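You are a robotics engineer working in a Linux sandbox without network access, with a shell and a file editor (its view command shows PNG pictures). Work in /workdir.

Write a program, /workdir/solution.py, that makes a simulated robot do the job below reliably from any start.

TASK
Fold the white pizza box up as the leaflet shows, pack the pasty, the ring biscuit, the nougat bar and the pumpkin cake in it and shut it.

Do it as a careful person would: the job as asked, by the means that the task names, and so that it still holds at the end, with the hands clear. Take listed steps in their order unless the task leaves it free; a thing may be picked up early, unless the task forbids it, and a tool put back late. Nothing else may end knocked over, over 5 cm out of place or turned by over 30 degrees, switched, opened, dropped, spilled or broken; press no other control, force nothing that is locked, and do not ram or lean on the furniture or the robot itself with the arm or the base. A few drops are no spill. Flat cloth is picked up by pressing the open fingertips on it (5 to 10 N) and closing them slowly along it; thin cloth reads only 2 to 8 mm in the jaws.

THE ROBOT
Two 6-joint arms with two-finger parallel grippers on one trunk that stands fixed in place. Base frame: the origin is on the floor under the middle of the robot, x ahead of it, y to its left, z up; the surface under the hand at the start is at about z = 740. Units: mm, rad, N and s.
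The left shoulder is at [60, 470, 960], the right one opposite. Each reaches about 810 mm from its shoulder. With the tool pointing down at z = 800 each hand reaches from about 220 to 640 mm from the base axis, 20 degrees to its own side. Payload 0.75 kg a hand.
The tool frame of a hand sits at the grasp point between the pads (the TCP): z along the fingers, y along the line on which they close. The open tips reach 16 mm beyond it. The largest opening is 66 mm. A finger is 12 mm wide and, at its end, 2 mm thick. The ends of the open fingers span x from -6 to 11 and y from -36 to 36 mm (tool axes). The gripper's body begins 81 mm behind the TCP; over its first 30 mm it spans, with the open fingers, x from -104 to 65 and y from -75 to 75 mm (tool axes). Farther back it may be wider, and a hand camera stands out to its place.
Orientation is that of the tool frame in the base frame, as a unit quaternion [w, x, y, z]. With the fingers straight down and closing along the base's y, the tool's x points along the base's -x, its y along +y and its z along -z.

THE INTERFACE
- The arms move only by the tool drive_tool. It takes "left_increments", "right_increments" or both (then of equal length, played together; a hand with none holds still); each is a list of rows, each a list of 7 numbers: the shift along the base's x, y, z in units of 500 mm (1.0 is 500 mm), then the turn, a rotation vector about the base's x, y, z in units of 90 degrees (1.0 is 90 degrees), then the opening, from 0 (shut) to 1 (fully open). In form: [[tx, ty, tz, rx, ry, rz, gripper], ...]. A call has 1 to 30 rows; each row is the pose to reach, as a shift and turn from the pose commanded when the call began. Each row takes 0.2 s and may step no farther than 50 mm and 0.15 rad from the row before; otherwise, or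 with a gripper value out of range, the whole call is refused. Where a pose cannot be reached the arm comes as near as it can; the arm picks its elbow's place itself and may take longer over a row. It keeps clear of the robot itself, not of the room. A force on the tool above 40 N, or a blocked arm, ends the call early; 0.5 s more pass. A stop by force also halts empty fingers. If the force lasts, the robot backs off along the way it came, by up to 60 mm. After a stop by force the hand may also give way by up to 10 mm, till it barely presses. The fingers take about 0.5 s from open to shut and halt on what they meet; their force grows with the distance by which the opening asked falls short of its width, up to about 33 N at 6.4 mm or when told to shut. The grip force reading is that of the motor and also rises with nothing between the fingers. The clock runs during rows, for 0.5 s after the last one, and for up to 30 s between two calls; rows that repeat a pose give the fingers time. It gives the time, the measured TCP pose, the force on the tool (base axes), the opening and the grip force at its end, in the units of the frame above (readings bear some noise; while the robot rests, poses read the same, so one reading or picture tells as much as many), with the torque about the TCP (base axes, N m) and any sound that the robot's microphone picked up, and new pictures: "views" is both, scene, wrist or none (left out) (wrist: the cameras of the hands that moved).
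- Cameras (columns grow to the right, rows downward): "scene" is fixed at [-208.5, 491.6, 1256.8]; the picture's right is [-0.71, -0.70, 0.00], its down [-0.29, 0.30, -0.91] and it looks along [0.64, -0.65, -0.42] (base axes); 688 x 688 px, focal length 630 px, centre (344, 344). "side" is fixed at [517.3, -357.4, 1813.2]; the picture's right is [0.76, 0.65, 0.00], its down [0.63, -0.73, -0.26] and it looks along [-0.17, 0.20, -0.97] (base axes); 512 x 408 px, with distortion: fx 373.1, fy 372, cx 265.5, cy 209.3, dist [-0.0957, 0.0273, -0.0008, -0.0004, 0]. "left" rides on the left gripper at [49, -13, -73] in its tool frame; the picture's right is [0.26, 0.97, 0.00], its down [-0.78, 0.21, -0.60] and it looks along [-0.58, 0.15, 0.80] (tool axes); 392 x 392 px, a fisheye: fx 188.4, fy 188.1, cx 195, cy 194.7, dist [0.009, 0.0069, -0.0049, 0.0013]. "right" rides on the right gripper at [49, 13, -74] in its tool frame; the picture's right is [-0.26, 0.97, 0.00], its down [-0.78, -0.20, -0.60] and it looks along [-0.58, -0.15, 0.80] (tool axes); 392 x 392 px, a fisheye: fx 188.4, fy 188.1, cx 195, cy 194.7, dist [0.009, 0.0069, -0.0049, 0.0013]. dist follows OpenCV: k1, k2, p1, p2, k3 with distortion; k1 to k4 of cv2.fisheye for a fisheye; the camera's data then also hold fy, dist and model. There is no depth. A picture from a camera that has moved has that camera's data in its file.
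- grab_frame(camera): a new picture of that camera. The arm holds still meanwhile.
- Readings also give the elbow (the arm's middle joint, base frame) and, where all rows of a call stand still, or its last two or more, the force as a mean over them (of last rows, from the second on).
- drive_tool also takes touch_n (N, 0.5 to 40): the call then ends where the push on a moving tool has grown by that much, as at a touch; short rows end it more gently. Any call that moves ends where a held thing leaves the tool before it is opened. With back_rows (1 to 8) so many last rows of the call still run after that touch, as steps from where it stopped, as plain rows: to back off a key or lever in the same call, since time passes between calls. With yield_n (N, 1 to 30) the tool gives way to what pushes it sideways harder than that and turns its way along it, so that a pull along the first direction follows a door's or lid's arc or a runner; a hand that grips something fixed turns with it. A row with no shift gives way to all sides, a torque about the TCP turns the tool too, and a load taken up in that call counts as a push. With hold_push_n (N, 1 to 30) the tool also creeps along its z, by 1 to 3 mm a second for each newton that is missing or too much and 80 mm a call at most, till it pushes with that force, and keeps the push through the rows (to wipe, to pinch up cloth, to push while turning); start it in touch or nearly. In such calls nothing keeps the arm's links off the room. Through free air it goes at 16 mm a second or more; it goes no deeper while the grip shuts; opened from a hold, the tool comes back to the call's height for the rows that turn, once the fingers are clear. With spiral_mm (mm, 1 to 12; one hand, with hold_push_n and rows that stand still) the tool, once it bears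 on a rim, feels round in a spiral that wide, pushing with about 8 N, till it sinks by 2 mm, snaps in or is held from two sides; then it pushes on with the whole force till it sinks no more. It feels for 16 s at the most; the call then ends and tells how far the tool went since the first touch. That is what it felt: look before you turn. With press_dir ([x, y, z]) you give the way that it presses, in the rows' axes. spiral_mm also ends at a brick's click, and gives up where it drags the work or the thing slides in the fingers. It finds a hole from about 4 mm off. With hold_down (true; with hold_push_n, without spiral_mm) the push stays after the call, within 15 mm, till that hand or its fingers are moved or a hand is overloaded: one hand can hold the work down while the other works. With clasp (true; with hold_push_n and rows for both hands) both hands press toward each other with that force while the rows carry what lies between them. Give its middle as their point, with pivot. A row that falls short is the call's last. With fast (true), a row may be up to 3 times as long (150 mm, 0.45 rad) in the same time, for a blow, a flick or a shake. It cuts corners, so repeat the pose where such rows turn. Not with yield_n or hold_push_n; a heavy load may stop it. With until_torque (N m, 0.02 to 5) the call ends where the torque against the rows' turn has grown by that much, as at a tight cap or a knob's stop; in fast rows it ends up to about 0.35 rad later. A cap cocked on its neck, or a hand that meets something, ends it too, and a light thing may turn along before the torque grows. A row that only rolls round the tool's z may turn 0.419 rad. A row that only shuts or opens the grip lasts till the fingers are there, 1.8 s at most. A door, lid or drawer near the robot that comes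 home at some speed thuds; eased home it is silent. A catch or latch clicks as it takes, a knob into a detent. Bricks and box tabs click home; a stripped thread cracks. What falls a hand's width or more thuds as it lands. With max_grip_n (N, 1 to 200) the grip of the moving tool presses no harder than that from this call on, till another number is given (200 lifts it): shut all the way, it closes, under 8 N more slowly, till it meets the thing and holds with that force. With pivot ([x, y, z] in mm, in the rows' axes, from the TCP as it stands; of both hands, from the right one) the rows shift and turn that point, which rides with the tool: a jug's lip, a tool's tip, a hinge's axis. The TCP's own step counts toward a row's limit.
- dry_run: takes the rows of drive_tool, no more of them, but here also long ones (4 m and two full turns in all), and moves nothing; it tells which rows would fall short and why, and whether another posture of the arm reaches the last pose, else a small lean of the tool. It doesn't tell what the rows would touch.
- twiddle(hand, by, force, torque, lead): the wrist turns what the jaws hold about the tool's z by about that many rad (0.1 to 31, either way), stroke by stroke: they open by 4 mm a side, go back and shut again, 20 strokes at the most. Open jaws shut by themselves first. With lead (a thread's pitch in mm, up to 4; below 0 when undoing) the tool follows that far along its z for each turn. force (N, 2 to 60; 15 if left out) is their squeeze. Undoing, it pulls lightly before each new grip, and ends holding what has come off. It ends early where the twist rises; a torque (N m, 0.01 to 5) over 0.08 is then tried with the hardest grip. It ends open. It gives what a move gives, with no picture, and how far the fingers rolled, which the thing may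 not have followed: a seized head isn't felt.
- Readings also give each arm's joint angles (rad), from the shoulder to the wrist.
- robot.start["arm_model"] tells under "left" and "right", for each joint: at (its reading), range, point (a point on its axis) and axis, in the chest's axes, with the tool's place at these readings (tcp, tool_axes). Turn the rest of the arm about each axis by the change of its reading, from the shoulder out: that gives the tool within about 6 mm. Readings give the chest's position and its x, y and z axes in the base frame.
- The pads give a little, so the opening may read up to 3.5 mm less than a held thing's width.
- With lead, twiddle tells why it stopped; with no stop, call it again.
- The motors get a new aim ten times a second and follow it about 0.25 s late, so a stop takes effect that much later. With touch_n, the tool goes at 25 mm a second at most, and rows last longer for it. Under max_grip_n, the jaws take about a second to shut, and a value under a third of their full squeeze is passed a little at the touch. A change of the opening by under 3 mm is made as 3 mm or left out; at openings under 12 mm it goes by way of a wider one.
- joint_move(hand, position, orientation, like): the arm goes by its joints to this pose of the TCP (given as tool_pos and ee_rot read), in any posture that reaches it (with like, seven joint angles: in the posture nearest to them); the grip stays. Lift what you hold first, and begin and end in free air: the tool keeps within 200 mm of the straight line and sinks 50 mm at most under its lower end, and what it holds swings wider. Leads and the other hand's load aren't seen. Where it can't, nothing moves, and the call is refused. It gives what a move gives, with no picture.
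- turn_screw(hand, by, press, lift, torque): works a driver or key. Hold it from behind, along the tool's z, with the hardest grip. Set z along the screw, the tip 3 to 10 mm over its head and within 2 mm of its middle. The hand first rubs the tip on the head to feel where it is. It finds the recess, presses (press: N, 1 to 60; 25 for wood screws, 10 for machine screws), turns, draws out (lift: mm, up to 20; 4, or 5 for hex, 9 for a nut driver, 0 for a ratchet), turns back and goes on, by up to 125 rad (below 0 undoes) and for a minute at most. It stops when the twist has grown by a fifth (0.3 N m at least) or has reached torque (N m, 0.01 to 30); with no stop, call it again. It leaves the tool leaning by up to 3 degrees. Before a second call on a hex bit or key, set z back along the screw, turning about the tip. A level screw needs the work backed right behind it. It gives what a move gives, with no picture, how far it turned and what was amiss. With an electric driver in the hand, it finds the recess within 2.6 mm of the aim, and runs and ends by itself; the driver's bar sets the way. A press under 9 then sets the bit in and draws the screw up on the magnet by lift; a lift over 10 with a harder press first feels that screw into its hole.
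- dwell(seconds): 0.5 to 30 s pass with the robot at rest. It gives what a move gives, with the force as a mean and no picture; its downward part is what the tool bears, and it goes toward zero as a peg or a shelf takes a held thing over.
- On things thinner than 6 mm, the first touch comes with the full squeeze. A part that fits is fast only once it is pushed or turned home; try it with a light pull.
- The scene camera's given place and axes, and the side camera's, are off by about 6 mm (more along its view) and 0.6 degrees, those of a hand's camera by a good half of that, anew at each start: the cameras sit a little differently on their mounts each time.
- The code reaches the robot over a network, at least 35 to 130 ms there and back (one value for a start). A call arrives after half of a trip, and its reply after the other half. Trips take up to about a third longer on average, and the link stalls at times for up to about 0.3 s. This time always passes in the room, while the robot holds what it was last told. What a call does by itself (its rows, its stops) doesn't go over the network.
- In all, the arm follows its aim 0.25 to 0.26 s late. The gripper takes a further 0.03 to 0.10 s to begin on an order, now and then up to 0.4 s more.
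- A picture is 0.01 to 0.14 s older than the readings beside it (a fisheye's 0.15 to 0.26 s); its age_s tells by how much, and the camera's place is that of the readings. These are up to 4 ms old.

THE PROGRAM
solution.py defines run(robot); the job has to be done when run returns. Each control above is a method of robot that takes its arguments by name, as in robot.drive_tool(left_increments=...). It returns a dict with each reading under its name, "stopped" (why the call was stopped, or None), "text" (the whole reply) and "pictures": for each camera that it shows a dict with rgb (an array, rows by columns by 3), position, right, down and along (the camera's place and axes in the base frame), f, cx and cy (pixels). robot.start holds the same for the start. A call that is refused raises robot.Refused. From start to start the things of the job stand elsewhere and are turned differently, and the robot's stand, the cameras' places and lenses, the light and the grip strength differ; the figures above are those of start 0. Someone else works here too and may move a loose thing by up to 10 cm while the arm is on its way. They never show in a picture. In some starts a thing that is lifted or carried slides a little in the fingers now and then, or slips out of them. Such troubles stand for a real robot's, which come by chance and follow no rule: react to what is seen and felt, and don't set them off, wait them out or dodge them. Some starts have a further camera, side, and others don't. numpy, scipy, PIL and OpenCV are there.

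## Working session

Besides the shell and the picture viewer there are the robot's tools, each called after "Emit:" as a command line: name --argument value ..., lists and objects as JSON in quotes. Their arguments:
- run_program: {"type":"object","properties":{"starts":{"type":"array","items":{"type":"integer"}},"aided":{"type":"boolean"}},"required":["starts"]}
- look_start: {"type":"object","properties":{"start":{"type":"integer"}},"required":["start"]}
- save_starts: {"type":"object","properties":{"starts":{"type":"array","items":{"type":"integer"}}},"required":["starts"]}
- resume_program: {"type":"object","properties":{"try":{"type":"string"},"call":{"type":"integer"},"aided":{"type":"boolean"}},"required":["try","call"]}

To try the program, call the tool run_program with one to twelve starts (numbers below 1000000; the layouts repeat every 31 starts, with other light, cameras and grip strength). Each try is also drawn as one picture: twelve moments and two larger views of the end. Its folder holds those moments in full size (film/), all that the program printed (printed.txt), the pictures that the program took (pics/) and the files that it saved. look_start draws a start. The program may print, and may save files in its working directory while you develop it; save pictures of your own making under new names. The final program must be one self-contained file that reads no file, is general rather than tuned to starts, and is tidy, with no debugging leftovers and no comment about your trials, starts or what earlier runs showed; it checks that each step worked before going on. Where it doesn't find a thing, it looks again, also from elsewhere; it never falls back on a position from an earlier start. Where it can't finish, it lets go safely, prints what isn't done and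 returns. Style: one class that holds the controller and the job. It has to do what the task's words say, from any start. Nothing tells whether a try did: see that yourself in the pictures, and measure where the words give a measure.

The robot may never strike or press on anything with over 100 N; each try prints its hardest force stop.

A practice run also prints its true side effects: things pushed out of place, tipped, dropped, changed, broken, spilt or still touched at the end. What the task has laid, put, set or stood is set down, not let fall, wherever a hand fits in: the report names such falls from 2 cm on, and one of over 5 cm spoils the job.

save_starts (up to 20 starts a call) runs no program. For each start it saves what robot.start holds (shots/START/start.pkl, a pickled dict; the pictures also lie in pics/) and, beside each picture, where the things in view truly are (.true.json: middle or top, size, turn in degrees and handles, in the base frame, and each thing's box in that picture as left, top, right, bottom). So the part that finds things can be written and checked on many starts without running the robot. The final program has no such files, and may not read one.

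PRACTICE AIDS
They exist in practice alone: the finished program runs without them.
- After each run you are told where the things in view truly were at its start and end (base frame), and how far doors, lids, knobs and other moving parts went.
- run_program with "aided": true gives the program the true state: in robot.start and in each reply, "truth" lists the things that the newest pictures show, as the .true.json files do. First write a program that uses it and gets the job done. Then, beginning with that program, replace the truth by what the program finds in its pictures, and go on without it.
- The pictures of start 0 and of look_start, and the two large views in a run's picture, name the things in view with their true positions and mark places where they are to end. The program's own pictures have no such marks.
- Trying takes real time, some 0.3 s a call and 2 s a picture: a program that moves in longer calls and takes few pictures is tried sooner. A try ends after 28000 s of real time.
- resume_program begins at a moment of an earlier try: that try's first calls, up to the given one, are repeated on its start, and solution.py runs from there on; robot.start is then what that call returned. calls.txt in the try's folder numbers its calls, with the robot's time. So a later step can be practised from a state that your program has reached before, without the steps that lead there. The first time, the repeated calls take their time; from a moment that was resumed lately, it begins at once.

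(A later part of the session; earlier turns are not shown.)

```bash
cd /workdir/dev; cat p_job.py
```

```text
    # ------------------------------------------------------------ working at a crease

    def land(self, hand, at, opening, force, high=75):
        """Sets a fingertip down and presses it on; at(height) gives the poses."""
        self.travel(hand, at(high), opening)
        if hand == 'right' and high > 50:
            self.check_box(hand)
        self.line(hand, at(7), opening, step=18, learn=True)
        self.settle(hand, at(6))
        self.follow(hand, [at(z) for z in (3, 0, -1.5, -1.5, 0, 0)], press=np.array([0, 0, 0, 0, 0.6, 1]) * force)

    def leave(self, hand, at, high=75):
        self.follow(hand, [at(2), at(4), at(6)] + between(at(6), at(high), 25, 0.1))
        if hand in self.unsure:
            self.synchronise(hand)

    def work(self, at, way, force=PRESS, grip=15, pace=1.0, onward=False):
        """Takes the right hand through (lean, opening) pairs with one fingertip pressed on; at gives the poses."""
        steps = [way[0]] * 3
        for a, b in zip(way, way[1:]):
            n = int(np.abs(np.subtract(a, b)).max() / 4.5 / pace) + 1
            steps += list(np.linspace(a, b, n + 1)[1:])
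        path = [at(*step) for step in steps[1:] + steps[-1:]]
        self.follow('right', path, [step[1] for step in steps], press=force, onward=onward, max_grip_n=grip)

    def ease(self, at, way):
        """Like work, but pressing lightly, to let go of a panel."""
        self.work(at, way, EASY, onward=True)

    def on_box(self, poses, *fixed, **options):
        """The function poses, with its first arguments fixed and its results taken from the box to the base frame."""
        return lambda *rest: self.box @ poses(*fixed, *rest, **options)

    def stroke(self, name, at, length, inside, squeeze, peak, slips=0):
        """Pinches a low panel's edge against the pressed fingertip and rolls the hand, which bends the crease.

        After slips of the edge, it pinches harder and at other leans. Returns the last lean and opening.
        """
        hand, rest = 'right', rad(max(self.angles[name], 0))
        first, flat = -1.9 if slips < 2 else (-2.8, -1.1)[slips % 2], rest < rad(4)
        squeeze, firm = squeeze + min(slips, 4), 10 + min(slips, 5)
        height, out = length * np.sin(rest), length * np.cos(rest)
        width = inside + out + height * np.tan(rad(first - 6))
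        self.follow(hand, [at(first, width)] * 6, [width - (7 if flat else 3)] * 6, press=PRESS, onward=True,
                    max_grip_n=firm if flat else squeeze)
        self.tell(f'close {width:.1f}', hand, name)
        gap = max(self.gap(hand), width - (4 if flat else 1))
        inside = max(inside + gap + 0.7 - width, 2)
        ahead = 0 if flat else np.arctan2(height, inside + out) - rad(first)

        def span(lean):
            a = ahead + rad(lean)
            return (inside * np.cos(a) + np.sqrt(length**2 - (inside * np.sin(a)) ** 2)) * np.cos(ahead)

        top = min(48, deg(np.arctan2(length * np.sin(rad(peak)), inside + length * np.cos(rad(peak))) - ahead) - 6)
        parts = [(np.linspace(first, top, 17)[1:], squeeze)]
        if flat:
            parts = [(first + np.cumsum([0.4, 0.4, 0.5, 0.5, 0.7, 0.9, 1.1, 1.3, 1.5, 1.5, 1.5, 1.7, 2]), firm),
                     (np.arange(14, 49, 2.0), squeeze)][:1 + (peak > 30)]
        for leans, grip in parts:
            widths = gap + span(leans) - span(first)
            self.follow(hand, [at(*step) for step in zip(leans, widths)], [widths[-1] - (6 if flat else 4)] * len(leans),
                        press=PRESS, onward=True, max_grip_n=grip)
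            self.tell(f'roll {leans[-1]:.0f} {widths[-1]:.1f}', hand, name)
            if self.gap(hand) < widths[-1] - 4.5:
                break
        self.expect(name, deg(rest) + 22, 19)
        return leans[-1], self.gap(hand)

    def pry(self):
        """Breaks the outer wall's top crease and spares the inner one next to it.

        The right hand only lifts the edge a little and holds the card down; a finger of the left one raises it.
        """
        name = 'wall top'
        self.expect(name, self.angles.get(name, 0.0), max(self.doubt.get(name, 0), 3))
        for _ in range(5):
            self.make_room((0, 100), right={0: [steadying(7, lean, OPEN) for lean in (-2, 19)]},
                           left={0: [scooping(*step) for step in ((95, 70), (42, 6), (3, 44))]})
            rest = self.angles[name]
            if rest > 24:
                return
            inside = 62 - 55.1 * np.cos(rad(rest))
            at, scoop = self.on_box(steadying, inside), self.on_box(scooping)
            self.land('right', partial(at, -1.9, OPEN), OPEN, PRESS)
            self.travel('left', scoop(95, 70), OPEN)
            self.line('left', scoop(68, 19), learn=True)
            self.settle('left', scoop(65, 15))
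            grip = self.stroke(name, at, 55.1, inside, 8, 26) if rest < 15 else (-1.9, OPEN)
            if grip[0] < 8:
                self.work(at, [grip, (12, grip[1])])
            self.follow('left', [scoop(*step) for step in ((60, 9), (56, 6), (51, 5), (46, 5), (43, 6), (42, 9))], press=0)
            self.tell('under', 'left', name)
            self.ease(at, [(max(grip[0], 12), grip[1]), (13, OPEN), (19, OPEN)])
            for x, z in ((40, 17), (38, 24), (31, 32), (22, 38), (11, 42), (3, 44)):
                self.line('left', scoop(x, z), step=3, press=0, onward=True)
                self.tell(f'scoop {x} {z}', 'left', name)
            self.call('dwell', seconds=2)
            self.follow('left', [scoop(*step) for step in ((15, 42), (32, 38), (50, 34), (70, 40), (95, 80), (120, 130))],
                        onward=True)
            self.ease(at, [(19, OPEN), (-1, OPEN)])
            self.leave('right', partial(at, -1, OPEN))
            self.expect(name, 38, 18)
        raise Trouble(f'the {name} does not come up')

    def sweep(self, name, at, length, inside, peak, hold):
        """Closes the outer finger under a half-raised panel and leans over with it, up to an angle."""
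        way = [(-1, OPEN)]
        for angle in np.linspace(self.angles[name], peak, 8):
            lean = np.interp(angle, [64, 103, 145, 172], [-1, 38, 38, 20])
            way.append((lean, min(pushing_gap(length, inside, angle, lean), OPEN)))
        self.work(at, way, grip=10)
        if hold:
            self.call('dwell', seconds=hold)
        self.tell(f'swept {way[-1][1]:.1f}', 'right', name)
        self.ease(at, [way[-1], (np.interp(peak, [72, 111], [-1, 34]), min(way[-1][1] + 18, OPEN)), (-1, OPEN)])
        self.expect(name, max(self.angles[name], springback(peak)), 15)

    def fold(self, name, length, peak, least, hold=0, squeeze=5):
        """Bends a panel up from the table and on to a peak angle, till it springs back to no less than least."""
        foci, before, slips, swept = apply(crease(name), [[-45, 0, 0], [20, 0, 0]])[:, :2], -90, 0, False
        self.expect(name, self.angles.get(name, 0.0), max(self.doubt.get(name, 0), 3))
        for _ in range(12):
            turn = self.make_room(*foci, right=folding(name, length))
            rest, least = self.angles[name], least - 1.5 * swept
            if swept and rest > least:
                return
            peak += swept * min(1.5 * (least + 1 - rest), 4)
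            slips, before = slips + (rest < before + 5), rest
            inside = min(62 - length * np.cos(rad(rest)), length - 2, 45)
            swept = rest >= 34 and (peak <= 115 + inside or inside > length - 7)
            at = self.on_box(straddling, name, inside, turn)
            slant, high = 0.3 * (name == 'front wall' and rest < 10), 100 if name == 'front wall' else 75
            self.land('right', partial(self.on_box(straddling, name, inside, turn, slant=slant), -1.9, OPEN), OPEN, PRESS, high)
            self.tell(f'down {inside:.1f} rest {rest:.0f}', 'right', name)
            if rest < 34:
                lean, gap = self.stroke(name, at, length, inside, squeeze, peak, slips)
                self.ease(at, [(lean, gap), (max(lean - 14, 0), min(gap + 9, OPEN)), (-1, OPEN)])
            else:
                self.sweep(name, at, length, inside, peak if swept else 115 + inside, hold * swept)
            self.leave('right', partial(at, -1, OPEN), high)
        raise Trouble(f'the {name} does not come up')

    def nudge(self, name):
        """Pushes a side wall upright again."""
        ways = {turn: [straddling(name, 32, turn, lean, 50) for lean in (-2, 16, 24, 32)] for turn in (1, -1)}
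        self.expect(name, self.angles[name], 8)
        at = self.on_box(straddling, name, 32, self.make_room((0, 0), right=ways))
        self.land('right', partial(at, -1, OPEN), OPEN, PRESS)
        self.sweep(name, at, WALL, 32, 97, 2)
        self.leave('right', partial(at, -1, OPEN))
        self.expect(name, 82, 8)

    def swing_ear(self, name, way):
        """Swings an ear in with one fingertip, turning about the other, which is pressed on the wall beside it."""
        ways = {turn: [at_ear(name, turn, *step) for step in way] for turn in (1, -1)}
        focus, side = crease(name)[:2, 3] * [0.3, 0.8], PANELS[name][0]
        if name not in self.angles:
            self.expect(name, 0.0, 15)
        turn = self.make_room(focus, right=ways)
        at, splay, high = self.on_box(at_ear, name, turn), -self.angles[name] - 4, 75
        if splay > 0:
            wide, high = self.on_box(at_ear, name, turn, out=min(8 + 0.6 * splay, 30)), 7
            self.land('right', partial(wide, *way[0]), OPEN, PRESS)
            self.work(wide, [way[0], (-5, 8), way[0]], grip=20)
            self.follow('right', [wide(*way[0], z) for z in (2, 4, 7)])
        self.land('right', partial(at, *way[0]), way[0][1], PRESS, high)
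        self.tell('ear down', 'right', 'front wall')
        for leg in zip(way, way[1:]):
            self.work(at, leg, grip=20, pace=0.8)
        self.call('dwell', seconds=4)
        self.tell('ear peak', 'right', 'front wall')
        self.ease(at, [way[-1], (60, 12)])
        self.leave('right', partial(at, 60, 12))
        self.expect(name, 87, 45)
        self.expect(side, self.angles[side], 2 * self.doubt[side] if self.doubt[side] > 1 else self.doubt[side])
        self.locate(focus)
        if self.angles[name] < 50:
            raise Trouble(f'the {name} did not stay in')
        self.angles[name] = 87

    def roll_over(self):
        """The right hand stands the front wall up, the left one hooks the inner wall down, the right one shuts it."""
        name = 'front wall'
        self.make_room((0, 50), right={0: [caging(32, -1, OPEN), caging(32, 45, 56), caging(4, 0, 6)]},
                       left={0: [hooking(-48, 84, OPEN), hooking(-48, 42, OPEN), hooking(-23, 14, 29)]})
        start = min(67 - 51.7 * np.cos(rad(self.angles[name])), 32)
        cage, hook = self.on_box(caging), self.on_box(hooking)

        def holding(lean, angle, inside=start):
            return lean, min(pushing_gap(51.7, inside, angle, lean), OPEN)

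        self.land('right', lambda z: cage(start - np.clip(0.3 * (z - 8), 0, 10), -1, OPEN, z), OPEN, PRESS, high=100)
        self.expect(name, 65, 40)
        self.expect('inner wall', 45, 40)
        self.tell('down', 'right', name)
        self.work(partial(cage, start), [(-1, OPEN), holding(0, 58), holding(8, 68), holding(22, 76), holding(35, 82),
                                         holding(45, 85)], 17, 10)
        self.tell('held', 'right', name)
        self.travel('left', hook(-30, 120, OPEN), OPEN, over=130)
        self.line('left', hook(-48, 84, OPEN), learn=True)
        self.settle('left', hook(-48, 80, OPEN))
        beyond, force = np.zeros(3), 0
        for x, z, opening in ((-48, 64, 66), (-48, 52, 66), (-48, 45, 66), (-47, 39, 64), (-45, 33, 59), (-42, 28, 53),
                              (-37, 23, 45), (-30, 19, 37), (-25, 16, 31), (-23, 15, 29)):
            T = hook(x, z, opening)
            self.line('left', pose(p=beyond) @ T, opening, step=5, hold=1, press=force, onward=True, max_grip_n=20)
            lag = (self.tool('left') - T)[:3, 3]
            beyond[:2], force = np.clip(beyond - 0.5 * lag, -12, 12)[:2], np.clip(1.4 * (lag[2] - 2), 1, 17)
            self.tell(f'{x} {z} {force:.0f}', 'left', name)
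        if lag[2] > 22:
            raise Trouble('the inner wall does not go down')
        steps = [(inside, *holding(45, 87, inside)) for inside in np.linspace(start, 36, 5)]
        self.follow('right', [cage(*step) for step in steps], [step[2] for step in steps], press=4, onward=True)
        self.work(partial(cage, 36), [holding(lean, 88, 36) for lean in (45, 30, 15, 0)], 10)
        self.tell('upright', 'right', name)
        steps = ((-27, 18, 40), (-30, 26, 46), (-28, 36, 52), (-24, 48, 54), (-18, 64, 54), (-8, 90, 54), (20, 140, 54))
        self.follow('left', [hook(*step) for step in steps], [step[2] for step in steps], onward=True)
        self.park('left')
        self.tell('left away', 'right', name)
        for inside in (29, 23, 18, 14):
            self.line('right', cage(inside, 0, inside + 1.5), inside + 1.5, step=3, hold=1, press=4, onward=True,
                      max_grip_n=20)
            self.tell(f'a {inside}', 'right', name)
        self.click(cage)

    def click(self, cage):
        """Squeezes the doubled front wall and rocks it, until its tabs drop into their slots."""
        for lean in (0, -3, -6, 0, None, 0, 5, 10, 0, None, 0, -6, 0, None, 0, -9, 0, 7, 0, None):
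            gap = self.gap('right')
            if lean is None:
                self.line('right', cage(gap + 5, 0, gap + 8), gap + 8, step=2, hold=3, press=2, onward=True)
            else:
                T = cage(gap * np.cos(rad(lean)) - 2, lean, gap, max(-gap * np.sin(rad(lean)), 0))
                self.line('right', T, 0, step=3, hold=2, press=2, onward=True, max_grip_n=200)
            self.tell(f'r {lean}', 'right', 'front wall')
            if not lean and 'click' in self.heard:
                break
        self.line('right', cage(17, 0, 30, 1), 30, hold=2, onward=True)
        self.leave('right', partial(cage, 17, 0, 30))

    def lock_front(self):
        if 'click' not in self.heard:
            self.roll_over()
        if 'click' not in self.heard:
            raise Trouble('the tabs of the inner wall did not click')
        for name in PANELS:
            if name in ('front wall', 'wall top', 'inner wall') or 'side' in name or 'front ear' in name:
                self.expect(name, 90, 0.5)

    def raise_back(self):
        """Lifts the lid by a wing, which bends the back wall up, while the left hand holds the box down."""
        self.make_room((0, -60), right={0: [holding_wing(0), holding_wing(85)]}, left={0: [holding_side()]})
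        wing, side = self.on_box(holding_wing), self.on_box(holding_side)
        self.travel('right', wing(0, 55), 34)
        self.travel('left', side(60), 34, over=130)
        self.check_box('right')
        for hand, T, grip in (('left', side(), 20), ('right', wing(0), 18)):
< truncated lines 260-295 >
....box @ T)]
            takes = [self.foods[name] @ planar(0, 0, angle) @ holding_food(lean)
                     for angle in range(0, 360, 180 if length > width else 20) if lays]
            takes = [T for T in takes if off_walls(inv(self.box) @ T, opening) and self.within_reach(T)
                     and clear_of(others, apply(T, TIP + [[0, opening / 2, 0], [0, -opening / 2, 0]]), 4).all()]
            if takes:
                return min(product(takes, lays), key=partial(self.strain, 'left'))
        return None

    def within_reach(self, T):
        return self.handy('left', [T, raised(T, 72)])

    def slide_tray(self, target):
        """Slides the tray toward a target, the left fingertips pressed on a free spot that makes it turn as it should."""
        self.park('right')
        move = target @ inv(self.tray)

        def wrong_turn(spot):
            arm = spot - self.tray[:3, 3]
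            turn = np.cross(arm, apply(move, spot) - spot)[2] / (arm @ arm + 110**2)
            return abs(turn - rad(heading(move))) + norm(arm) / 3000

        spots = apply(self.tray, lifted(list(product(range(-120, 121, 10), range(-60, 61, 10))), 0))
        for spot, lean, turn in product(sorted(spots, key=wrong_turn), (25, 3), (1, -1)):
            T = planar(*spot[:2], deg(np.arctan2(*(SHOULDER['left'] - spot)[1::-1])), TABLE) @ abreast(
                0, 0, TRAY_FLOOR, lean, turn)
            end = pose(p=apply(move, spot) - spot) @ T
            if clear_of(self.foods, spot, 24) and self.handy('left', [raised(T, 60), T, end]):
                self.land('left', partial(raised, T), 12, 10, 60)
                self.follow('left', between(T, end, 8, 1) + [end], press=10)
                self.leave('left', partial(raised, end), 60)
                self.tray = target
                self.say('tray', apply(inv(target) @ move, spot)[:2], target[:2, 3], round(heading(target)), self.truth['baking sheet']['centre'][:2], self.truth['baking sheet']['yaw'])
                return
        raise Trouble('the tray is out of reach')

    def draw_tray(self, angles=(0, 15, 30, 45, 60), least=30):
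        """Draws the tray toward the left arm, turning off by the first of these angles that keeps it in the clear."""
        way = max(((SHOULDER['left'] - food[:3, 3])[:2] for food in self.foods.values()), key=norm)
        rim = dense(apply(self.box, rectangle(2 * HALF_WIDTH, 2 * HALF_LENGTH)))
        for angle in angles:
            shift = rz(-rad(angle))[:2, :2] @ unit(way) * np.clip(norm(way) - 590, least, 130)
            if self.off_tray(rim - [*shift, 0]) > 8 and self.tray[0, 3] + shift[0] > self.edge + 90:
                break
        self.slide_tray(planar(*shift, 0) @ self.tray)
        self.find_foods(list(self.foods))

    def approach(self, name):
        """Brings the open left hand over a food and makes sure of it by a close look. Returns the plan for it."""
        for _ in range(8):
            if name not in self.foods and self.find_foods([name]) and name in self.find_foods(FOODS.keys() - self.packed):
                raise Trouble(f'the {name} is not to be seen')
            plan, before = self.plan_grasp(name), self.foods[name]
            if plan is None:
                if self.off_tray(before[None, :3, 3]) > 0 or norm((SHOULDER['left'] - before[:3, 3])[:2]) < 400:
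                    break
                self.draw_tray()
                continue
            take, lay = plan
            self.travel('left', raised(take, 50), OPEN)
            if not self.spot(name, [self.picture('left')], before, 28):
                del self.foods[name]
                continue
            food = self.foods[name]
            turn = (heading(food) - heading(before) + 90) % 180 - 90
            if apart(food, before)[0] < 8 and abs(turn) < 12:
                return pose(rz(rad(turn)), food[:3, 3]) @ pose(p=-before[:3, 3]) @ take, lay
        self.foods.pop(name, None)
        raise Trouble(f'the {name} can not be reached')

    def pick_up(self, name, take, lay):
        hand, opening = 'left', min(FOODS[name][1] + 20, OPEN)
        del self.foods[name]
        self.travel(hand, raised(take, 50), opening)
        self.line(hand, raised(take, 22), learn=True)
        self.settle(hand, raised(take, 20))
        self.line(hand, take, step=8, learn=True)
        self.line(hand, take, 0, hold=6, onward=True, max_grip_n=SOFT_GRIP)
        self.food(f'{name} gripped', name)
        self.held = name, take, inv(self.box) @ raised(lay, (self.tool(hand) - take)[2, 3])
        self.line(hand, raised(take, 72), onward=True)

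    def set_down(self, T):
        """From above, sets the held food down with the tool at T. Says whether it stayed in the fingers till then."""
        hand, opening = 'left', min(FOODS[self.held[0]][1] + 12, OPEN)
        if self.gap(hand) > 10:
            self.line(hand, raised(T, 8), step=12, learn=True)
            self.line(hand, raised(T, -1), step=3, onward=True)
        kept, self.held = self.gap(hand) > 10, None
        if kept:
            self.line(hand, raised(T, -1), max(opening, self.gap(hand) + 8), hold=4, onward=True)
            self.follow(hand, [raised(T, z) for z in (3, 10, 25, 45)], onward=True)
        self.line(hand, raised(T, 72), OPEN, hold=1, onward=True)
        return kept

    def pack(self, name):
        """Moves a food into the box; if it slips out on the way, finds it and takes it again."""
        if self.wary:
            self.make_room((0, 0), overhang=45, left=packing())
        plan = None
        for _ in range(6):
            self.park('right')
            if not self.held:
                self.pick_up(name, *(plan or self.approach(name)))
            lay, plan = self.held[2], None
            self.travel('left', raised(self.box @ lay, 70), over=92)
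            self.check_box('left')
            kept = self.set_down(self.box @ lay)
            self.food(f'kept {kept}', name)
            food = self.find_packed(name, [self.picture('left')] if kept else self.locate((0, 0)))
            if food is None and kept:
                food = self.find_packed(name, self.locate((0, 0)))
            if food is None and self.find_foods([name]) and kept:
                food = self.box @ planar(*lay[:2, 3], 90)
            if food is not None and not kept:             # it fell into the box, but has to lie in its place
                self.foods[name] = raised(food, CARD)
                plan = self.plan_grasp(name)
            if food is not None and plan is None:
                self.foods.pop(name, None)
                self.packed[name] = inv(self.box) @ food
                return
        raise Trouble(f'the {name} keeps slipping out of the fingers')

    def bring_near(self):
        """Finds the food and brings the box within the left hand's reach; the tray may have to give way."""
        if self.find_foods(FOODS):
            raise Trouble('some of the food is not to be seen')
        if self.tray_home is None:
            self.tray_home = self.tray
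        if self.prospect({'left': packing()}, 45) < 3:
            self.draw_tray((35, 50), 130)
        self.make_room((0, 0), overhang=45, left=packing())

    def put_tray_back(self):
        """Takes the box out of the way and slides the tray to where it was."""
        for count in range(6):
            shift, turn = apart(self.tray, self.tray_home)
            if shift < 12 + 4 * count and turn < 0.1 + 0.04 * count:
                return
            if count == 0:
                present, self.tray = self.tray, self.tray_home
                try:
                    self.make_room((0, 0), right={0: [pose(DOWN, [0, 0, 100])]})
                finally:
                    self.tray = present
            self.slide_tray(blend(self.tray, self.tray_home, min(135 / (shift + 1), 1)))
            self.look_at_tray()
        raise Trouble('the tray does not go back to its place')

    # ------------------------------------------------------------ shutting

    def gape(self):
        """By how many degrees the lid is open, going by the right fingertip that lies on it."""
        tips = [TIP + [0, side * OPEN / 2, 0] for side in (1, -1)]
        _, y, z = max(apply(inv(self.box) @ self.tool('right'), tips), key=lambda tip: tip[2])
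        return 1.07 * deg(np.arctan2(z - 54.2, y + HALF_LENGTH))

    def tuck_flap(self, behind):
        """The left hand bends the flap in and keeps it so, while the right one lowers the lid till the flap is inside."""
        before, flap = self.on_box(before_wall), self.on_box(on_flap)
        heights = iter(np.arange(71.5, 45, -1.5))

        def lower(gape):
            while self.gape() > gape:
                z = next(heights, None)
                if z is None:
                    raise Trouble('the lid does not go down')
                self.line('right', behind(-45, z), step=1, onward=True, hold=1, press=0)
            return self.gape()

        gape = lower(25)
        self.follow('left', [before(*step) for step in ((15, 45), (30, 65), (38, 92), (34, 15 + 4.2 * gape))]
                    + [flap(gape, 52, 10)], [40] * 5, onward=True)
        self.settle('left', flap(gape, 52, 10))
        self.follow('left', [flap(gape, bend) for bend in (*range(56, 122, 5), 124, 124)], onward=True, press=0)
        self.tell(f'bent {gape:.0f}', 'left', 'front wall')
        while gape > 9.5:
            self.line('left', flap(gape, 124), step=3, onward=True, hold=1, press=0)
            gape = lower(gape - 1.5)
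            self.tell(f'{gape:.0f}', 'left', 'front wall')
        self.follow('left', [before(*step) for step in ((-8, 62), (0, 65), (10, 72), (25, 85))], onward=True)
        self.tell('left away', 'left', 'front wall')

    def shut(self):
        """The right hand swings the lid over; the left one stops the box from sliding, then guides the flap in."""
        way = [(250, 85, -45), (225, 90, -45), (205, 100, -45), (185, 112, -45), (165, 125, -47), (140, 140, -50),
               (115, 152, -54), (95, 160, -58), (75, 166, -60), (62, 135, -60), (48, 100, -60), (34, 72, -58),
               (24, 72, -54), (14, 72, -50), (6, 72, -47), (0, 72, -45)]
        ways = {turn: [behind_lid(turn, *step) for step in ((265, 170), *way[::4], way[10], (-43, 72))] for turn in (1, -1)}
        turn = self.make_room((0, 0), right=ways, left={0: [before_wall(4, 36, 40), on_flap(28, 55), on_flap(12, 124)]})
        behind, before = self.on_box(behind_lid, turn), self.on_box(before_wall)
        self.travel('right', behind(265, 170), OPEN, over=250)
        self.travel('left', before(16, 70, 40), 60)
        self.line('left', before(14, 40, 40))
        self.line('left', before(4, 36, 40), learn=True)
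        self.line('right', behind(*way[0]))
        self.expect('back wall', 75, 30)
        self.expect('lid', 50, 30)
        self.follow('right', [behind(*step) for step in way[1:]], onward=True)
        self.line('right', behind(-43, 73), step=3, onward=True, hold=1)
        self.tell('swung', 'right', 'back wall')
        self.tuck_flap(behind)
        for lean, z, force in ((-38, 57, 2), (-30, 53, 5), (-30, 52, 10)):
            self.line('right', behind(2 - OPEN * np.cos(rad(lean)), z, lean), step=3, onward=True, hold=2, press=force)
        self.call('dwell', seconds=6)
        self.tell('pressed', 'right', 'back wall')
        self.follow('right', [behind(-55 + 0.5 * z, 53 + z, -30) for z in (0, 2, 4, 7, 10, 20, 40, 60, 90, 120)], onward=True)
        for expectation in (('back wall', 85, 0.5), ('lid', 92, 24), ('lid flap', 75, 20)):
            self.expect(*expectation)
        self.locate((0, 0), (0, -140))
        if self.angles['back wall'] + self.angles['lid'] < 168:
            raise Trouble('the lid sprang open')

    # ------------------------------------------------------------ the job

    def steps(self):
        """The steps of the job in their order, each with its name."""
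        sides = sorted(('left side', 'right side'), key=lambda side: -self.prospect({'right': folding(side, WALL)}))
        for side in sides:
            yield f'folding the {side} up', partial(self.fold, side, WALL, 143, 78.5, 10)
        for ear in ('left front ear', 'left back ear', 'right front ear', 'right back ear'):
            yield f'folding the {ear} in', partial(self.swing_ear, ear, EAR_SWING)
        yield 'prying the top of the front wall up', self.pry
        yield 'creasing the top of the front wall', partial(self.fold, 'wall top', 55.1, 155, 79, 5, 4)
        for side in sides:
            yield f'standing the {side} upright', partial(self.nudge, side)
        yield 'folding the front wall up', partial(self.fold, 'front wall', 51.7, 81, 36, 3, 4)
        yield 'rolling the inner wall over', self.lock_front
        for ear in ('left back ear', 'right back ear'):
            yield f'pressing the {ear} in', partial(self.swing_ear, ear, EAR_PRESS)
        for wing in ('left lid wing', 'right lid wing'):
            yield f'folding the {wing} in', partial(self.fold, wing, 43.9, 168, 89, 4)
        yield 'folding the lid flap in', partial(self.fold, 'lid flap', 42, 112, 46)
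        yield 'raising the back wall', self.raise_back
        yield 'bringing the box within reach', self.bring_near
        for name in sorted(FOODS, key=lambda name: norm(self.foods.get(name, self.box)[:3, 3] - SHOULDER['left'])):
            yield f'packing the {name}', partial(self.pack, name)
        yield 'putting the tray back', self.put_tray_back
        yield 'shutting the lid', self.shut

    def attempt(self, step):
        """Does a step, beginning it again where it goes wrong."""
        for left in (3, 2, 1, 0):
            self.wary = 12 - 4 * left
            try:
                return step()
            except Trouble as trouble:
                self.say('again', self.n, trouble)
                for hand in SIGN:
                    self.escape(hand)
                self.distrust()
                if not left:
                    raise

    def run(self):
        """Does the job; where it can't, sets down what it holds and tells what isn't done."""
        name = 'finding the blank'
        try:
            self.attempt(lambda: self.look_round(self.calibrate()))
            for name, step in self.steps():
                self.attempt(step)
        except Trouble as trouble:
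            undone = ['folding the box'] * (self.tray_home is None) + [f'packing the {food}' for food in FOODS
                                                                       if food not in self.packed]
            print(f'Stopped while {name}: {trouble}. Not done: {", ".join(undone + ["shutting the box"])}.')
            with suppress(Trouble):
                if self.held:
                    self.travel('left', raised(self.held[1], 70), over=92)
                    self.set_down(self.held[1])
        else:
            print('The box is folded, packed and shut.')
        for hand in SIGN:
            with suppress(Trouble):
                self.park(hand)
```

```bash
cd /workdir/dev; cat har.py; cat p_plan.py; cat p_ctl.py
```

```text
"""dev harness round packer.Packer"""
from packer import *
import packer,pickle,time,traceback,base
np.set_printoptions(precision=1,suppress=True,linewidth=200)
OUTF=None
def say(*a,brief=True):
    global OUTF
    if OUTF is None: OUTF=open('out.txt','w'),open('full.txt','w')
    for f in OUTF[not brief:]: print(*a,file=f,flush=True)
def detail(*a): say(*a,brief=False)
SHORT={'left side':'Ls','right side':'Rs','left front ear':'Lf','right front ear':'Rf','left back ear':'Lb','right back ear':'Rb','front wall':'F','wall top':'A','inner wall':'B','back wall':'K','lid':'L','left lid wing':'Lw','right lid wing':'Rw','lid flap':'P'}
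def SHOW(n):
    for k,v in(('side',('Ls','Rs','Lf','Lb','Rf','Rb')),('ear',('Ls','Rs','Lf','Lb','Rf','Rb')),('top',('F','A','B')),('front wall',('F','A','B','Ls','Rs','Lf','Rf')),('inner',('F','A','B','Ls','Rs','Lf','Rf'))):
        if k in n: return v
    return ('K','L','P','Lw','Rw')
class Dev(Packer):
    show=();snap=True;heard=''
    def __init__(s,robot,state=None):
        Dev.last=s;s.truth={};s.n=0;s.log=[];s.states={}
        if state:
            s.robot=robot;s.now={};s.unsure=set();s.__dict__.update(pickle.load(open(f'/workdir/runs/{state[0]}/states.pkl','rb'))[state[1]]);s.note(robot.start)
        else: super().__init__(robot)
    def note(s,r):
        super().note(r)
        for t in r.get('truth',[]): s.truth[t['name']]=t
        if 'truth' in r: s.fresh={t['name']:t for t in r['truth']}
    def call(s,control,**k):
        r=super().call(control,**k);s.n+=1
        if r.get('stopped'): (detail if 'left the tool' in r['stopped'] else say)('STOP',s.n,r['stopped'][11:].split('(the read')[0].split(';')[0].replace('the force on the tool passed its limit','F').replace('the held thing left the tool','slip'))
        for l in r.get('text','').split('\n'):
            if 'short' in l or 'reach' in l or 'sound' in l or 'hear' in l or 'microphone' in l: say('TEXT',s.n,l.replace('out of reach, approached as far as the arm can','')[:130])
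        return r
    def picture(s,name):
        p,c=super().picture(name)
        s.log.append(dict(name=name,p={k:v for k,v in p.items() if k!='smooth'},cam=c,n=s.n,q={h:s.joints(h) for h in SIGN},tool={h:s.tool(h) for h in SIGN},gap={h:s.gap(h) for h in SIGN},truth=dict(s.truth),seen=set(getattr(s,'fresh',())),box=s.box,angles=dict(s.angles)));return p,c
    def mark(s,tag):
        s.states[s.n]=pickle.loads(pickle.dumps({k:v for k,v in s.__dict__.items() if k not in('robot','log','states','show')}));A=s.tangles();say('#',tag,s.n,f"t{s.now['t']:.0f}",*[f'{v}{A.get(k,0):.0f}' for k,v in SHORT.items() if v in s.show])
    def tangles(s): return {n[16:]:t['now'] for n,t in s.truth.items() if 'now' in t}
    def tbox0(s):
        F=getattr(s,'fresh',s.truth);W='white pizza box'
        if W not in F: return base.true_box(s.truth)
        b=F[W];a=rad((b['yaw'])%360-180);P=[[0,0]];Q=[b['centre'][:2]]
        for n,(par,pt,ax,_) in PANELS.items():
            t=F.get(W+' '+n)
            if t and (par=='base' or (abs(t['pivot'][2]-741)<.5 and n in('lid','lid flap','wall top','inner wall'))): P.append(pt);Q.append(t['pivot'][:2])
        P=np.array(P,float);Q=np.array(Q,float);p=P-P.mean(0);q=(Q-Q.mean(0))@rz(a)[:2,:2]
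        a+=(p[:,0]*q[:,1]-p[:,1]*q[:,0]).sum()/((p*p).sum()+57**2)
        return pose(rz(a),[*(Q.mean(0)-rz(a)[:2,:2]@P.mean(0)),TABLE])
    def st(s,tag,hand='right',K=np.eye(4),flip=None):
        if 'white pizza box' not in s.truth: return detail(tag,s.gap(hand),s.now[hand+'_force'])
        b=s.tbox();A=s.tangles();T=inv(b@K)@s.tool(hand);g=s.gap(hand);a,c=sorted([apply(T,TIP+[0,k*g/2,0]) for k in(1,-1)],key=lambda p:p[0])
        detail(tag,a,c,'g',g,s.now[hand+'_grip_force'],'F',np.round(s.now[hand+'_force']),' '.join(f'{v}{A.get(k,0):.0f}'+'?'*('white pizza box '+k not in s.fresh) for k,v in SHORT.items() if v in s.show),'box',b[:2,3],round(heading(b)))
    def say(s,*a): say(*a)
    def gauge(s): s.G=s.box@inv(s.tbox0());say('gauge',s.box[:2,3]-s.tbox0()[:2,3],round(heading(s.G),1))
    G=np.eye(4)
    def tbox(s): return s.G@s.tbox0()
    def located(s,box,angles,share,views):
        n=len(views);tb=s.tbox();A=s.tangles();d=inv(tb)@box
        fresh=set().union(*[e['seen'] for e in s.log[-n:]])
        for e in s.log[-n:]: e.update(truth=dict(s.truth),fresh=fresh,tbox=tb,focus=1,doubt=dict(s.doubt),est=(box,angles,share))
        bad=[k for k in angles if s.doubt[k]>3 and abs(angles[k]-A.get(k,0))>(6 if 'ear' not in k else 28)]
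        say('loc',s.n,np.r_[d[:2,3],heading(d)],f'{share:.2f}',*[f"{SHORT[k]}{A.get(k,0):.0f}>{v:.0f}" for k,v in angles.items() if s.doubt[k]>3],brief=bool(bad) or norm(d[:2,3])>3.5)
    def spotted(s,name,score,food,reach):
        t=s.truth[name];d=inv(s.G@planar(*t['centre'][:2],t['yaw']))@food
        say('spot',s.n,name[:4],reach,f'{score:.1f}',d[:2,3],round((heading(d)+90)%180-90),brief=bool(score<1.1 or norm(d[:2,3])>8))
    def checked(s,hand,n,share): s.log[-1]['land']=1;say('check',s.n,hand,n,f'{share:.2f}',brief=share<.55)
    def go(s,first='',last=None):
        on=not first
        for name,f in s.steps():
            on=on or first in name
            if on:
                s.show=SHOW(name);detail('==',name);s.attempt(f);s.mark(''.join(w[:3].title() for w in name.split() if w!='the'))
                if last and last in name: return
    def food(s,tag,name):
        t=s.truth[name];T=s.tool('left');say(tag,'tip',apply(T,TIP),'lean',round(deg(np.arccos(-T[2,2]))),'g',s.gap('left'),s.now['left_grip_force'],t['centre'],t['yaw'],t['tilt'],'?'*(name not in s.fresh),'inbox',apply(inv(s.box)@s.G,t['centre']),brief='False' in tag)
    def tell(s,tag,hand,name): s.st(tag,hand,crease(name))
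    def save(s): pickle.dump(s.log,open('log.pkl','wb'));pickle.dump(s.states,open('states.pkl','wb'))
def main(f):
    def run(robot):
        try: f(robot)
        except Trouble as e: say('TROUBLE',Dev.last.n,e,[f.name for f in traceback.extract_tb(e.__traceback__)][3:])
        except Exception: say(traceback.format_exc()[-600:])
        finally: Dev.last.save()
    return run
def adopt(robot,state):
    """a Dev from a state of the old framework (start 1, true gauge)"""
    import ctl
    c=Dev(robot,('036_start1',48));G=c.tbox0=base.true_box(pickle.load(open('/workdir/runs/036_start1/states.pkl','rb'))[48]['truth'])@inv(c.box)
    d=pickle.load(open(f'/workdir/runs/{state[0]}/states.pkl','rb'))[state[1]]
    c.truth=d['truth'];c.now.update(d['r']);c.note(robot.start);c.n=d['n']
    for h in SIGN: c.errors[h][6:12]=untwist(G@twist(c.errors[h][6:12]))
    c.command['right']=d['cmd']['right'];c.opening['right']=d['g']['right'];c.aim['right']=c.tool('right');c.bias['right']=d['bias']['right']
    c.synchronise('left');c.box=c.tbox();return c

    # ------------------------------------------------------------ finding room for the work

    def off_tray(self, points):
        """How far points (last but one axis) keep from the tray."""
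        return (np.abs(apply(inv(self.tray), points)) - [TRAY[0] / 2, TRAY[1] / 2, 14]).max(-1).min(-1)

    def off_leaflet(self, points):
        """How far points keep from the leaflet, which leans back."""
        x, y, z = np.moveaxis(apply(inv(self.leaflet), points), -1, 0)
        return np.maximum(0.45 * z - x, np.abs(y) - LEAFLET / 2).min(-1)

    def room_for_box(self, boxes, overhang):
        """The room that the box has at each of these places, if it may stand out over the table's edge so far."""
        rim = rim_points(np.eye(4), self.angles, RIM_PANEL, lifted(RIM_POINT, 1))[::7]
        points = apply_all(boxes, rim)
        bearing = apply_all(boxes, lifted([[-90, 90], [-90, -320]], 0))[..., 0].min(1) - self.edge + overhang
        platform = np.where(rim[:, 2] > 15, points[..., 0] - PLATFORM_FRONT - 18, np.inf).min(1)
        return np.minimum.reduce([self.off_tray(points) - 6, self.off_leaflet(points) - 6, bearing, platform])

    def room_for_hand(self, hand, boxes, poses):
        """The room and reach that a hand has for poses in the box's frame, at each of these places of the box."""
        outline = np.vstack([apply(T, hand_points(OPEN, 2)) for T in poses])
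        points = apply_all(boxes, outline)
        tools = boxes[:, None] @ np.array(poses)
        wrists = tools[..., :3, 3] - HAND * tools[..., :3, 2] - SHOULDER[hand]
        platform = np.where(points[..., 2] < PLATFORM_TOP + 22, points[..., 0] - PLATFORM_FRONT - 26, np.inf).min(1)
        bent = 150 * (wrist_bend(wrists, tools[..., :3, 2]).min(1) - 0.2)
        return np.minimum.reduce([self.off_leaflet(points) - 6, platform, 588 - norm(wrists, axis=2).max(1), bent])

    def handy(self, hand, poses):
        """Whether a hand has the reach and the room for poses in the base frame."""
        return self.best_way(hand, np.eye(4), {0: poses})[0] > -5

    def best_way(self, hand, box, ways):
        """Of several lists of poses in the box's frame, the one that suits a hand best: its room and its key."""
        best = (-np.inf, -np.inf, None)
        for key, poses in ways.items():
            path = [box @ T for T in poses]
            strain = self.strain(hand, path)
            if np.isfinite(strain):
                room = min(self.room_for_hand(hand, box[None], poses)[0], 200 * self.slack(hand, path) - 12)
                best = max(best, (min(room, 12) - strain, room, key), key=lambda item: item[0])
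        return best[1:]

    def room_here(self, work, overhang=0):
        """The room for some work, given as each hand's ways of doing it, with the box where it is."""
        return min(self.room_for_box(self.box[None], overhang)[0] + 6,
                   *(self.best_way(hand, self.box, ways)[0] for hand, ways in work.items()))

    def better_place(self, work, overhang=0):
        """The room at a better place for some work, and the way and the grip that take the box there; or None."""
        walls = [name for name in ('front wall', 'left side', 'right side') if self.angles.get(name, 0) > 65]
        turns = [heading(self.box), *(range(-30, 31, 5) if walls else [])]
        places = np.array(list(product(range(270, 531, 10), range(-340, 21, 12), turns)))
        boxes = np.array([planar(*place, TABLE) for place in places])
        room = np.minimum.reduce([self.room_for_box(boxes, overhang)] + [
            np.max([self.room_for_hand(hand, boxes, poses) for poses in ways.values()], 0) for hand, ways in work.items()])
        worth = np.minimum(room, 14) - 0.05 * norm((places - HOME) * [1, 1, 4], axis=1)
        present, tightest = self.room_here(work, overhang), min(self.room_for_box(self.box[None], overhang)[0], 0) - 5
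        pinches = {(name, turn): pinching(name, turn) for name in walls for turn in (1, -1)}
        drags = {(None, turn): straddling('front wall', 140, turn, 0, 60) for turn in (1, -1) if not self.packed}
        for i in np.argsort(-worth)[:300]:
            way = [self.box] + between(self.box, boxes[i], 14, 0.04)
            if (room[i] < present + 3 or self.room_for_box(np.array(way), overhang).min() < tightest
                    or any(self.best_way(hand, boxes[i], ways)[0] < min(room[i] - 1, 10) for hand, ways in work.items())):
                continue
            moves = [inv(self.box) @ box for box in way[::3] + way[-1:]]
            for grips in (pinches, drags if places[i, 2] == turns[0] else {}):
                margin, grip = self.best_way('right', self.box, {key: [M @ T for M in moves] for key, T in grips.items()})
                if margin > -5:
                    return room[i], way, grip
        return None

    def prospect(self, work, overhang=0):
        """How promising some work is: by the room that can be made for it, then by the room that there is."""
        room = self.room_here(work, overhang)
        return min(max(room, (self.better_place(work, overhang) or [room])[0]), 8) + (room > 0)

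    def make_room(self, *focus, overhang=0, **work):
        """Finds the box and, if need be, slides it to where the hands can work. Returns the right hand's best way."""
        for count in range(4):
            self.locate(*focus)
            room = self.room_here(work, overhang)
            better = self.better_place(work, overhang) if room < (-3 * count or self.wary) else None
            if better:
                self.say(f'move {self.box[:2, 3].round()} {heading(self.box):.0f} {better[1][-1][:2, 3]} {heading(better[1][-1]):.0f} {better[2][0]}')
                self.slide(better[1], *better[2])
            elif room > -12:
                return self.best_way('right', self.box, work['right'])[1] if 'right' in work else None
        raise Trouble('there is no room to work at the box')

    def slide(self, way, wall, turn):
        """Takes the box along a way: by a wall or, while it is flat, with the fingertips pressed on its base."""
        hand, start = 'right', self.box
        if wall:
            def at(box, z=0):
                return box @ pinching(wall, turn, z)

            wide = np.interp(self.angles[wall], [66, 86], [48, 28])
            self.travel(hand, at(start, 55), wide)
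            self.check_box(hand)
            self.line(hand, at(start), wide, learn=True)
            self.line(hand, at(start), 0, hold=3, onward=True, max_grip_n=16)
            self.follow(hand, [at(box) for box in way + way[-1:]])
            self.line(hand, at(way[-1]), wide, hold=2, onward=True)
        else:
            def at(box, z=0):
                return box @ straddling('front wall', 140, turn, 0, 60, z)

            self.land(hand, partial(at, start), 60, 12)
            self.follow(hand, [at(box) for box in way + way[-1:]], press=12)
        self.box = way[-1]
        self.leave(hand, partial(at, self.box), 55)


class Trouble(Exception):
    """A step can't be done or didn't work."""


class Packer:
    """Controls both arms and does the job."""

    def __init__(self, robot):
        self.robot = robot
        self.now = {}                                     # the latest readings
        self.note(robot.start)
        self.errors = {hand: np.zeros(18) for hand in SIGN}
        self.mount = {hand: inv(self.read(hand)) @ camera_pose(robot.start['pictures'][hand]) for hand in SIGN}
        self.command = {hand: self.read(hand) for hand in SIGN}
        self.aim = {hand: self.read(hand) for hand in SIGN}
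        self.opening = {hand: OPEN for hand in SIGN}
        self.drift = {hand: np.zeros(6) for hand in SIGN}  # which way each joint went last, -1 to 1
        self.bias = {hand: np.zeros(6) for hand in SIGN}
        self.unsure = set(SIGN)                           # hands whose commanded pose is known only roughly
        self.heard = ''
        self.wary = 0                                     # more room to ask for, after a step went wrong
        self.box = None
        self.angles = {}                                  # of the creases that were worked on
        self.doubt = {}                                   # by how much these may be off
        self.edge, self.leaflet, self.tray = None, None, None
        self.tray_home = None
        self.foods = {}                                   # the poses of those that are still to be packed
        self.packed = {}                                  # those of the others, in the box's frame
        self.held = None                                  # the food in the left hand, and its poses to take and lay it

    # ------------------------------------------------------------ moving the arms

    def note(self, reply):
        self.now.update({key: value for key, value in reply.items() if key != 'pictures'})

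    def call(self, control, **arguments):
        try:
            reply = getattr(self.robot, control)(**arguments)
        except self.robot.Refused as refusal:
            raise Trouble(f'{control} was refused') from refusal
        self.note(reply)
        self.heard += reply.get('heard') or ''
        return reply

    def read(self, hand):
        w, x, y, z = self.now[hand + '_ee_rot']
        return pose(Rotation.from_quat([x, y, z, w]).as_matrix(), self.now[hand + '_tool_pos'])

    def gap(self, hand):
        return self.now[hand + '_finger_gap']

    def joints(self, hand):
        """The joint readings, refined by the finer reading of the tool's position."""
        q = np.delete(self.now[hand + '_joint angles'], 2)
        J, miss = jacobian(hand, q), self.now[hand + '_tool_pos'] - forward(hand, q)[:3, 3]
        return q + J.T @ np.linalg.solve(J @ J.T + 400 * np.eye(3), miss)

    def tool(self, hand):
        return true_tool(hand, self.joints(hand), self.errors[hand])

    def camera(self, hand, q=None):
        return hand_camera(hand, self.joints(hand) if q is None else q, self.errors[hand], self.mount[hand])

    def reach(self, hand, T):
        """Joint readings at which the tool truly is at T, or None."""
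        errors = self.errors[hand]
        q = inverse(hand, inv(twist(errors[6:12])) @ T)
        if q is None:
            return None
        q -= errors[:6]
        return q if ((q > LIMITS[:, 0] + 0.05) & (q < LIMITS[:, 1] - 0.05)).all() and q[2] > 0.35 else None

    def solve(self, hand, T):
        q = self.reach(hand, T)
        if q is None:
            raise Trouble(f'the {hand} hand can not reach {T[:3, 3].round()}')
        return q

    def strain(self, hand, path):
        """How far the wrist has to roll for a path; infinite where the arm can't follow it."""
        qs = [self.reach(hand, T) for T in path]
        if any(q is None or q[4] < 0.1 for q in qs) or np.ptp([q[5] for q in qs]) > 3.3:
            return np.inf
        return max(abs(q[5]) for q in qs)

    def slack(self, hand, path):
        """How far the joints keep from their limits on a path that the arm can follow."""
        qs = np.array([self.reach(hand, T) for T in path])
        return min((qs - LIMITS[:, 0]).min(), (LIMITS[:, 1] - qs).min()) - 0.05

    def synchronise(self, hand):
        """Rises a little by a joint move, after which the commanded pose is known exactly."""
        T = planar(0, 0, 0, 10) @ self.read(hand)
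        x, y, z, w = Rotation.from_matrix(T[:3, :3]).as_quat()
        with suppress(Trouble):
            self.call('joint_move', hand=hand, position=T[:3, 3].tolist(), orientation=[w, x, y, z],
                      like=list(self.now[hand + '_joint angles']))
            self.command[hand], self.aim[hand] = T, self.tool(hand)
            self.unsure.discard(hand)

    def drive(self, hand, commands, openings, **options):
        """Sends commanded poses as rows.

        Card sliding out of the fingers stops a call too, but is no reason to give up the move.
        """
        rows, last = [], self.command[hand]
        for T, opening in zip(commands, openings):
            rows += [(step, opening) for step in between(last, T, 45, 0.14)]
            last = T
        while rows:
            start, part = self.command[hand], rows[:30]
            increments = [[*((T[:3, 3] - start[:3, 3]) / 500), *(rlog(T[:3, :3] @ start[:3, :3].T) / (np.pi / 2)),
                           float(np.clip(opening / OPEN, 0, 1))] for T, opening in part]
            reply = self.call('drive_tool', **{hand + '_increments': increments}, **options)
            stopped = reply['stopped'] or ('out of reach' if 'out of reach' in reply['text'] else None)
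            if not stopped:
                (self.command[hand], self.opening[hand]), rows = part[-1], rows[30:]
                continue
            row = re.search(r'row (\d+)', stopped)
            done = min(int(row[1]), len(part)) if row else len(part)
            self.opening[hand], kept = part[done - 1][1], self.command[OTHER[hand]]
            for each in SIGN if 'left the tool' in stopped else [hand]:
                self.command[each] = forward(each, self.joints(each) - SAG * levers(each, self.joints(each)))
                self.unsure.add(each)
            if 'left the tool' not in stopped:
                raise Trouble(f'the {hand} hand was held up')
            if apart(kept, self.command[OTHER[hand]])[0] > 8:
                self.drive(OTHER[hand], [kept], [self.opening[OTHER[hand]]])
            last = rows[min(done, len(rows) - 1)]
            rows = [(T, last[1]) for T in between(self.command[hand], last[0], 45, 0.14)] + rows[done + 1:]

    def follow(self, hand, path, openings=None, press=None, onward=False, learn=False, **options):
        """Takes the tool along true poses, making up for the joints' sag and friction.

        press is the downward force for each pose (or one for all); onward starts from the last aim instead of
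        from where the tool is; learn corrects later moves by how this one ended.
        """
        openings = [self.opening[hand]] * len(path) if openings is None else list(openings)
        previous = self.solve(hand, self.aim[hand]) if onward else self.joints(hand)
        commands, run = [], np.zeros(6)
        for T, force in zip(path, np.broadcast_to(0 if press is None else press, len(path))):
            q = self.solve(hand, T)
            step, previous = q - previous, q
            self.drift[hand] = np.clip(self.drift[hand] + step / 0.0012, -1, 1)
            run = np.where(run * step < 0, 0, run) + step
            lever = levers(hand, q)
            band = (BAND + [0, 0.023 * lever[1], 0, 0, 0, 0]) * (1 if press is None else 0.7)
            aim = q - SAG * lever + self.bias[hand] - jacobian(hand, q)[2] * force / 1000 / STIFFNESS
            commands.append(forward(hand, aim + band * self.drift[hand]))
        self.aim[hand] = path[-1]
        if press is None:
            self.drift[hand] *= 0.3
            commands += [commands[-1], forward(hand, aim + band * self.drift[hand])]
            openings += openings[-1:] * 2
        self.drive(hand, commands, openings, **options)
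        if learn:
            self.bias[hand] += np.clip(q - self.joints(hand), -0.01, 0.01) * 0.6 * (np.abs(run) > 0.002)

    def passable(self, hand, path):
        """A path without the poses on the way that are just out of reach."""
        return [T for T in path[:-1] if self.reach(hand, T) is not None] + path[-1:]

    def line(self, hand, T, opening=None, step=25, hold=0, **options):
        start = self.aim[hand] if options.get('onward') else self.tool(hand)
        path = self.passable(hand, between(start, T, step, 0.09)) + [T] * hold
        self.follow(hand, path, None if opening is None else [opening] * len(path), **options)

    def settle(self, hand, T, tolerance=1.0):
        for _ in range(3):
            if norm((self.tool(hand) - T)[:2, 3]) > tolerance:
                self.follow(hand, [T], learn=True)

    def travel(self, hand, T, opening=None, over=100):
        """Goes to T, crossing at least so high above the table."""
        here = self.tool(hand)
        opening = self.opening[hand] if opening is None else opening
        over = max(over, self.height() + 40) if hand == 'right' else over
        if norm((T - here)[:2, 3]) < 60 and apart(here, T)[1] < 0.6:
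            self.line(hand, T, opening)
        else:
            first, last = here.copy(), T.copy()
            first[2, 3], last[2, 3] = max(here[2, 3], TABLE + over), max(T[2, 3], TABLE + over)
            for _ in range(6):
                last[:2, 3] += 15 * unit((SHOULDER[hand] - last[:3, 3])[:2]) * (self.reach(hand, last) is None)
            q0 = self.reach(hand, first)
            q0, q1 = self.joints(hand) if q0 is None else q0, self.solve(hand, last)
            n = int(max(apart(first, last)[0] / 35, np.abs(q1 - q0).max() / 0.12)) + 1
            path = []
            for s in np.linspace(0, 1, n + 1):
                F = true_tool(hand, q0 + (q1 - q0) * s, self.errors[hand])
                level = planar(0, 0, 0, first[2, 3] + (last - first)[2, 3] * s - F[2, 3]) @ F
                path.append(F if self.reach(hand, level) is None else level)
            path = self.passable(hand, [blend(here, path[0], 0.5)] + path + [blend(last, T, 0.5), T])
            self.follow(hand, path, [self.opening[hand] if i < 2 < len(path) else opening for i in range(len(path))])
        if apart(self.tool(hand), T)[0] > 15:
            raise Trouble(f'the {hand} hand was held up on its way')

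    def escape(self, hand):
        """Lets go of the card and rises from wherever the hand is; if it leans on one fingertip, it stands up first."""
        T, gap = self.tool(hand), self.gap(hand)
        roll, opening = np.arcsin(T[2, 1]), min(gap + (20 if hand == 'right' else 10), OPEN)
        opening = 0 if hand == 'left' and self.held else opening
        foot = apply(T, TIP - [0, np.sign(roll) * gap / 2, 0])
        with suppress(Trouble):
            if hand == 'right' and abs(roll) > 0.2 and foot[2] < TABLE + 9:
                openings, opening = np.linspace(gap, OPEN, 12), OPEN
                path = [pose(T[:3, :3] @ rx(-np.sign(T[2, 2]) * roll * s), foot) @ pose(p=[0, np.sign(roll) * g / 2, 0] - TIP)
                        for s, g in zip(np.linspace(0, 1, 12), openings)]
                self.follow(hand, path, openings, press=5)
        with suppress(Trouble):
            if T[2, 3] < TABLE + 130:
                self.follow(hand, [raised(self.tool(hand), z) for z in (2, 2, 2, *range(10, 101, 15))], [opening] * 10)
        self.synchronise(hand)

    def park(self, hand):
        T = pose(DOWN, [330, -350 * SIGN[hand], TABLE + 250])
        if apart(self.tool(hand), T)[0] > 30:
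            self.travel(hand, T, over=160)
```

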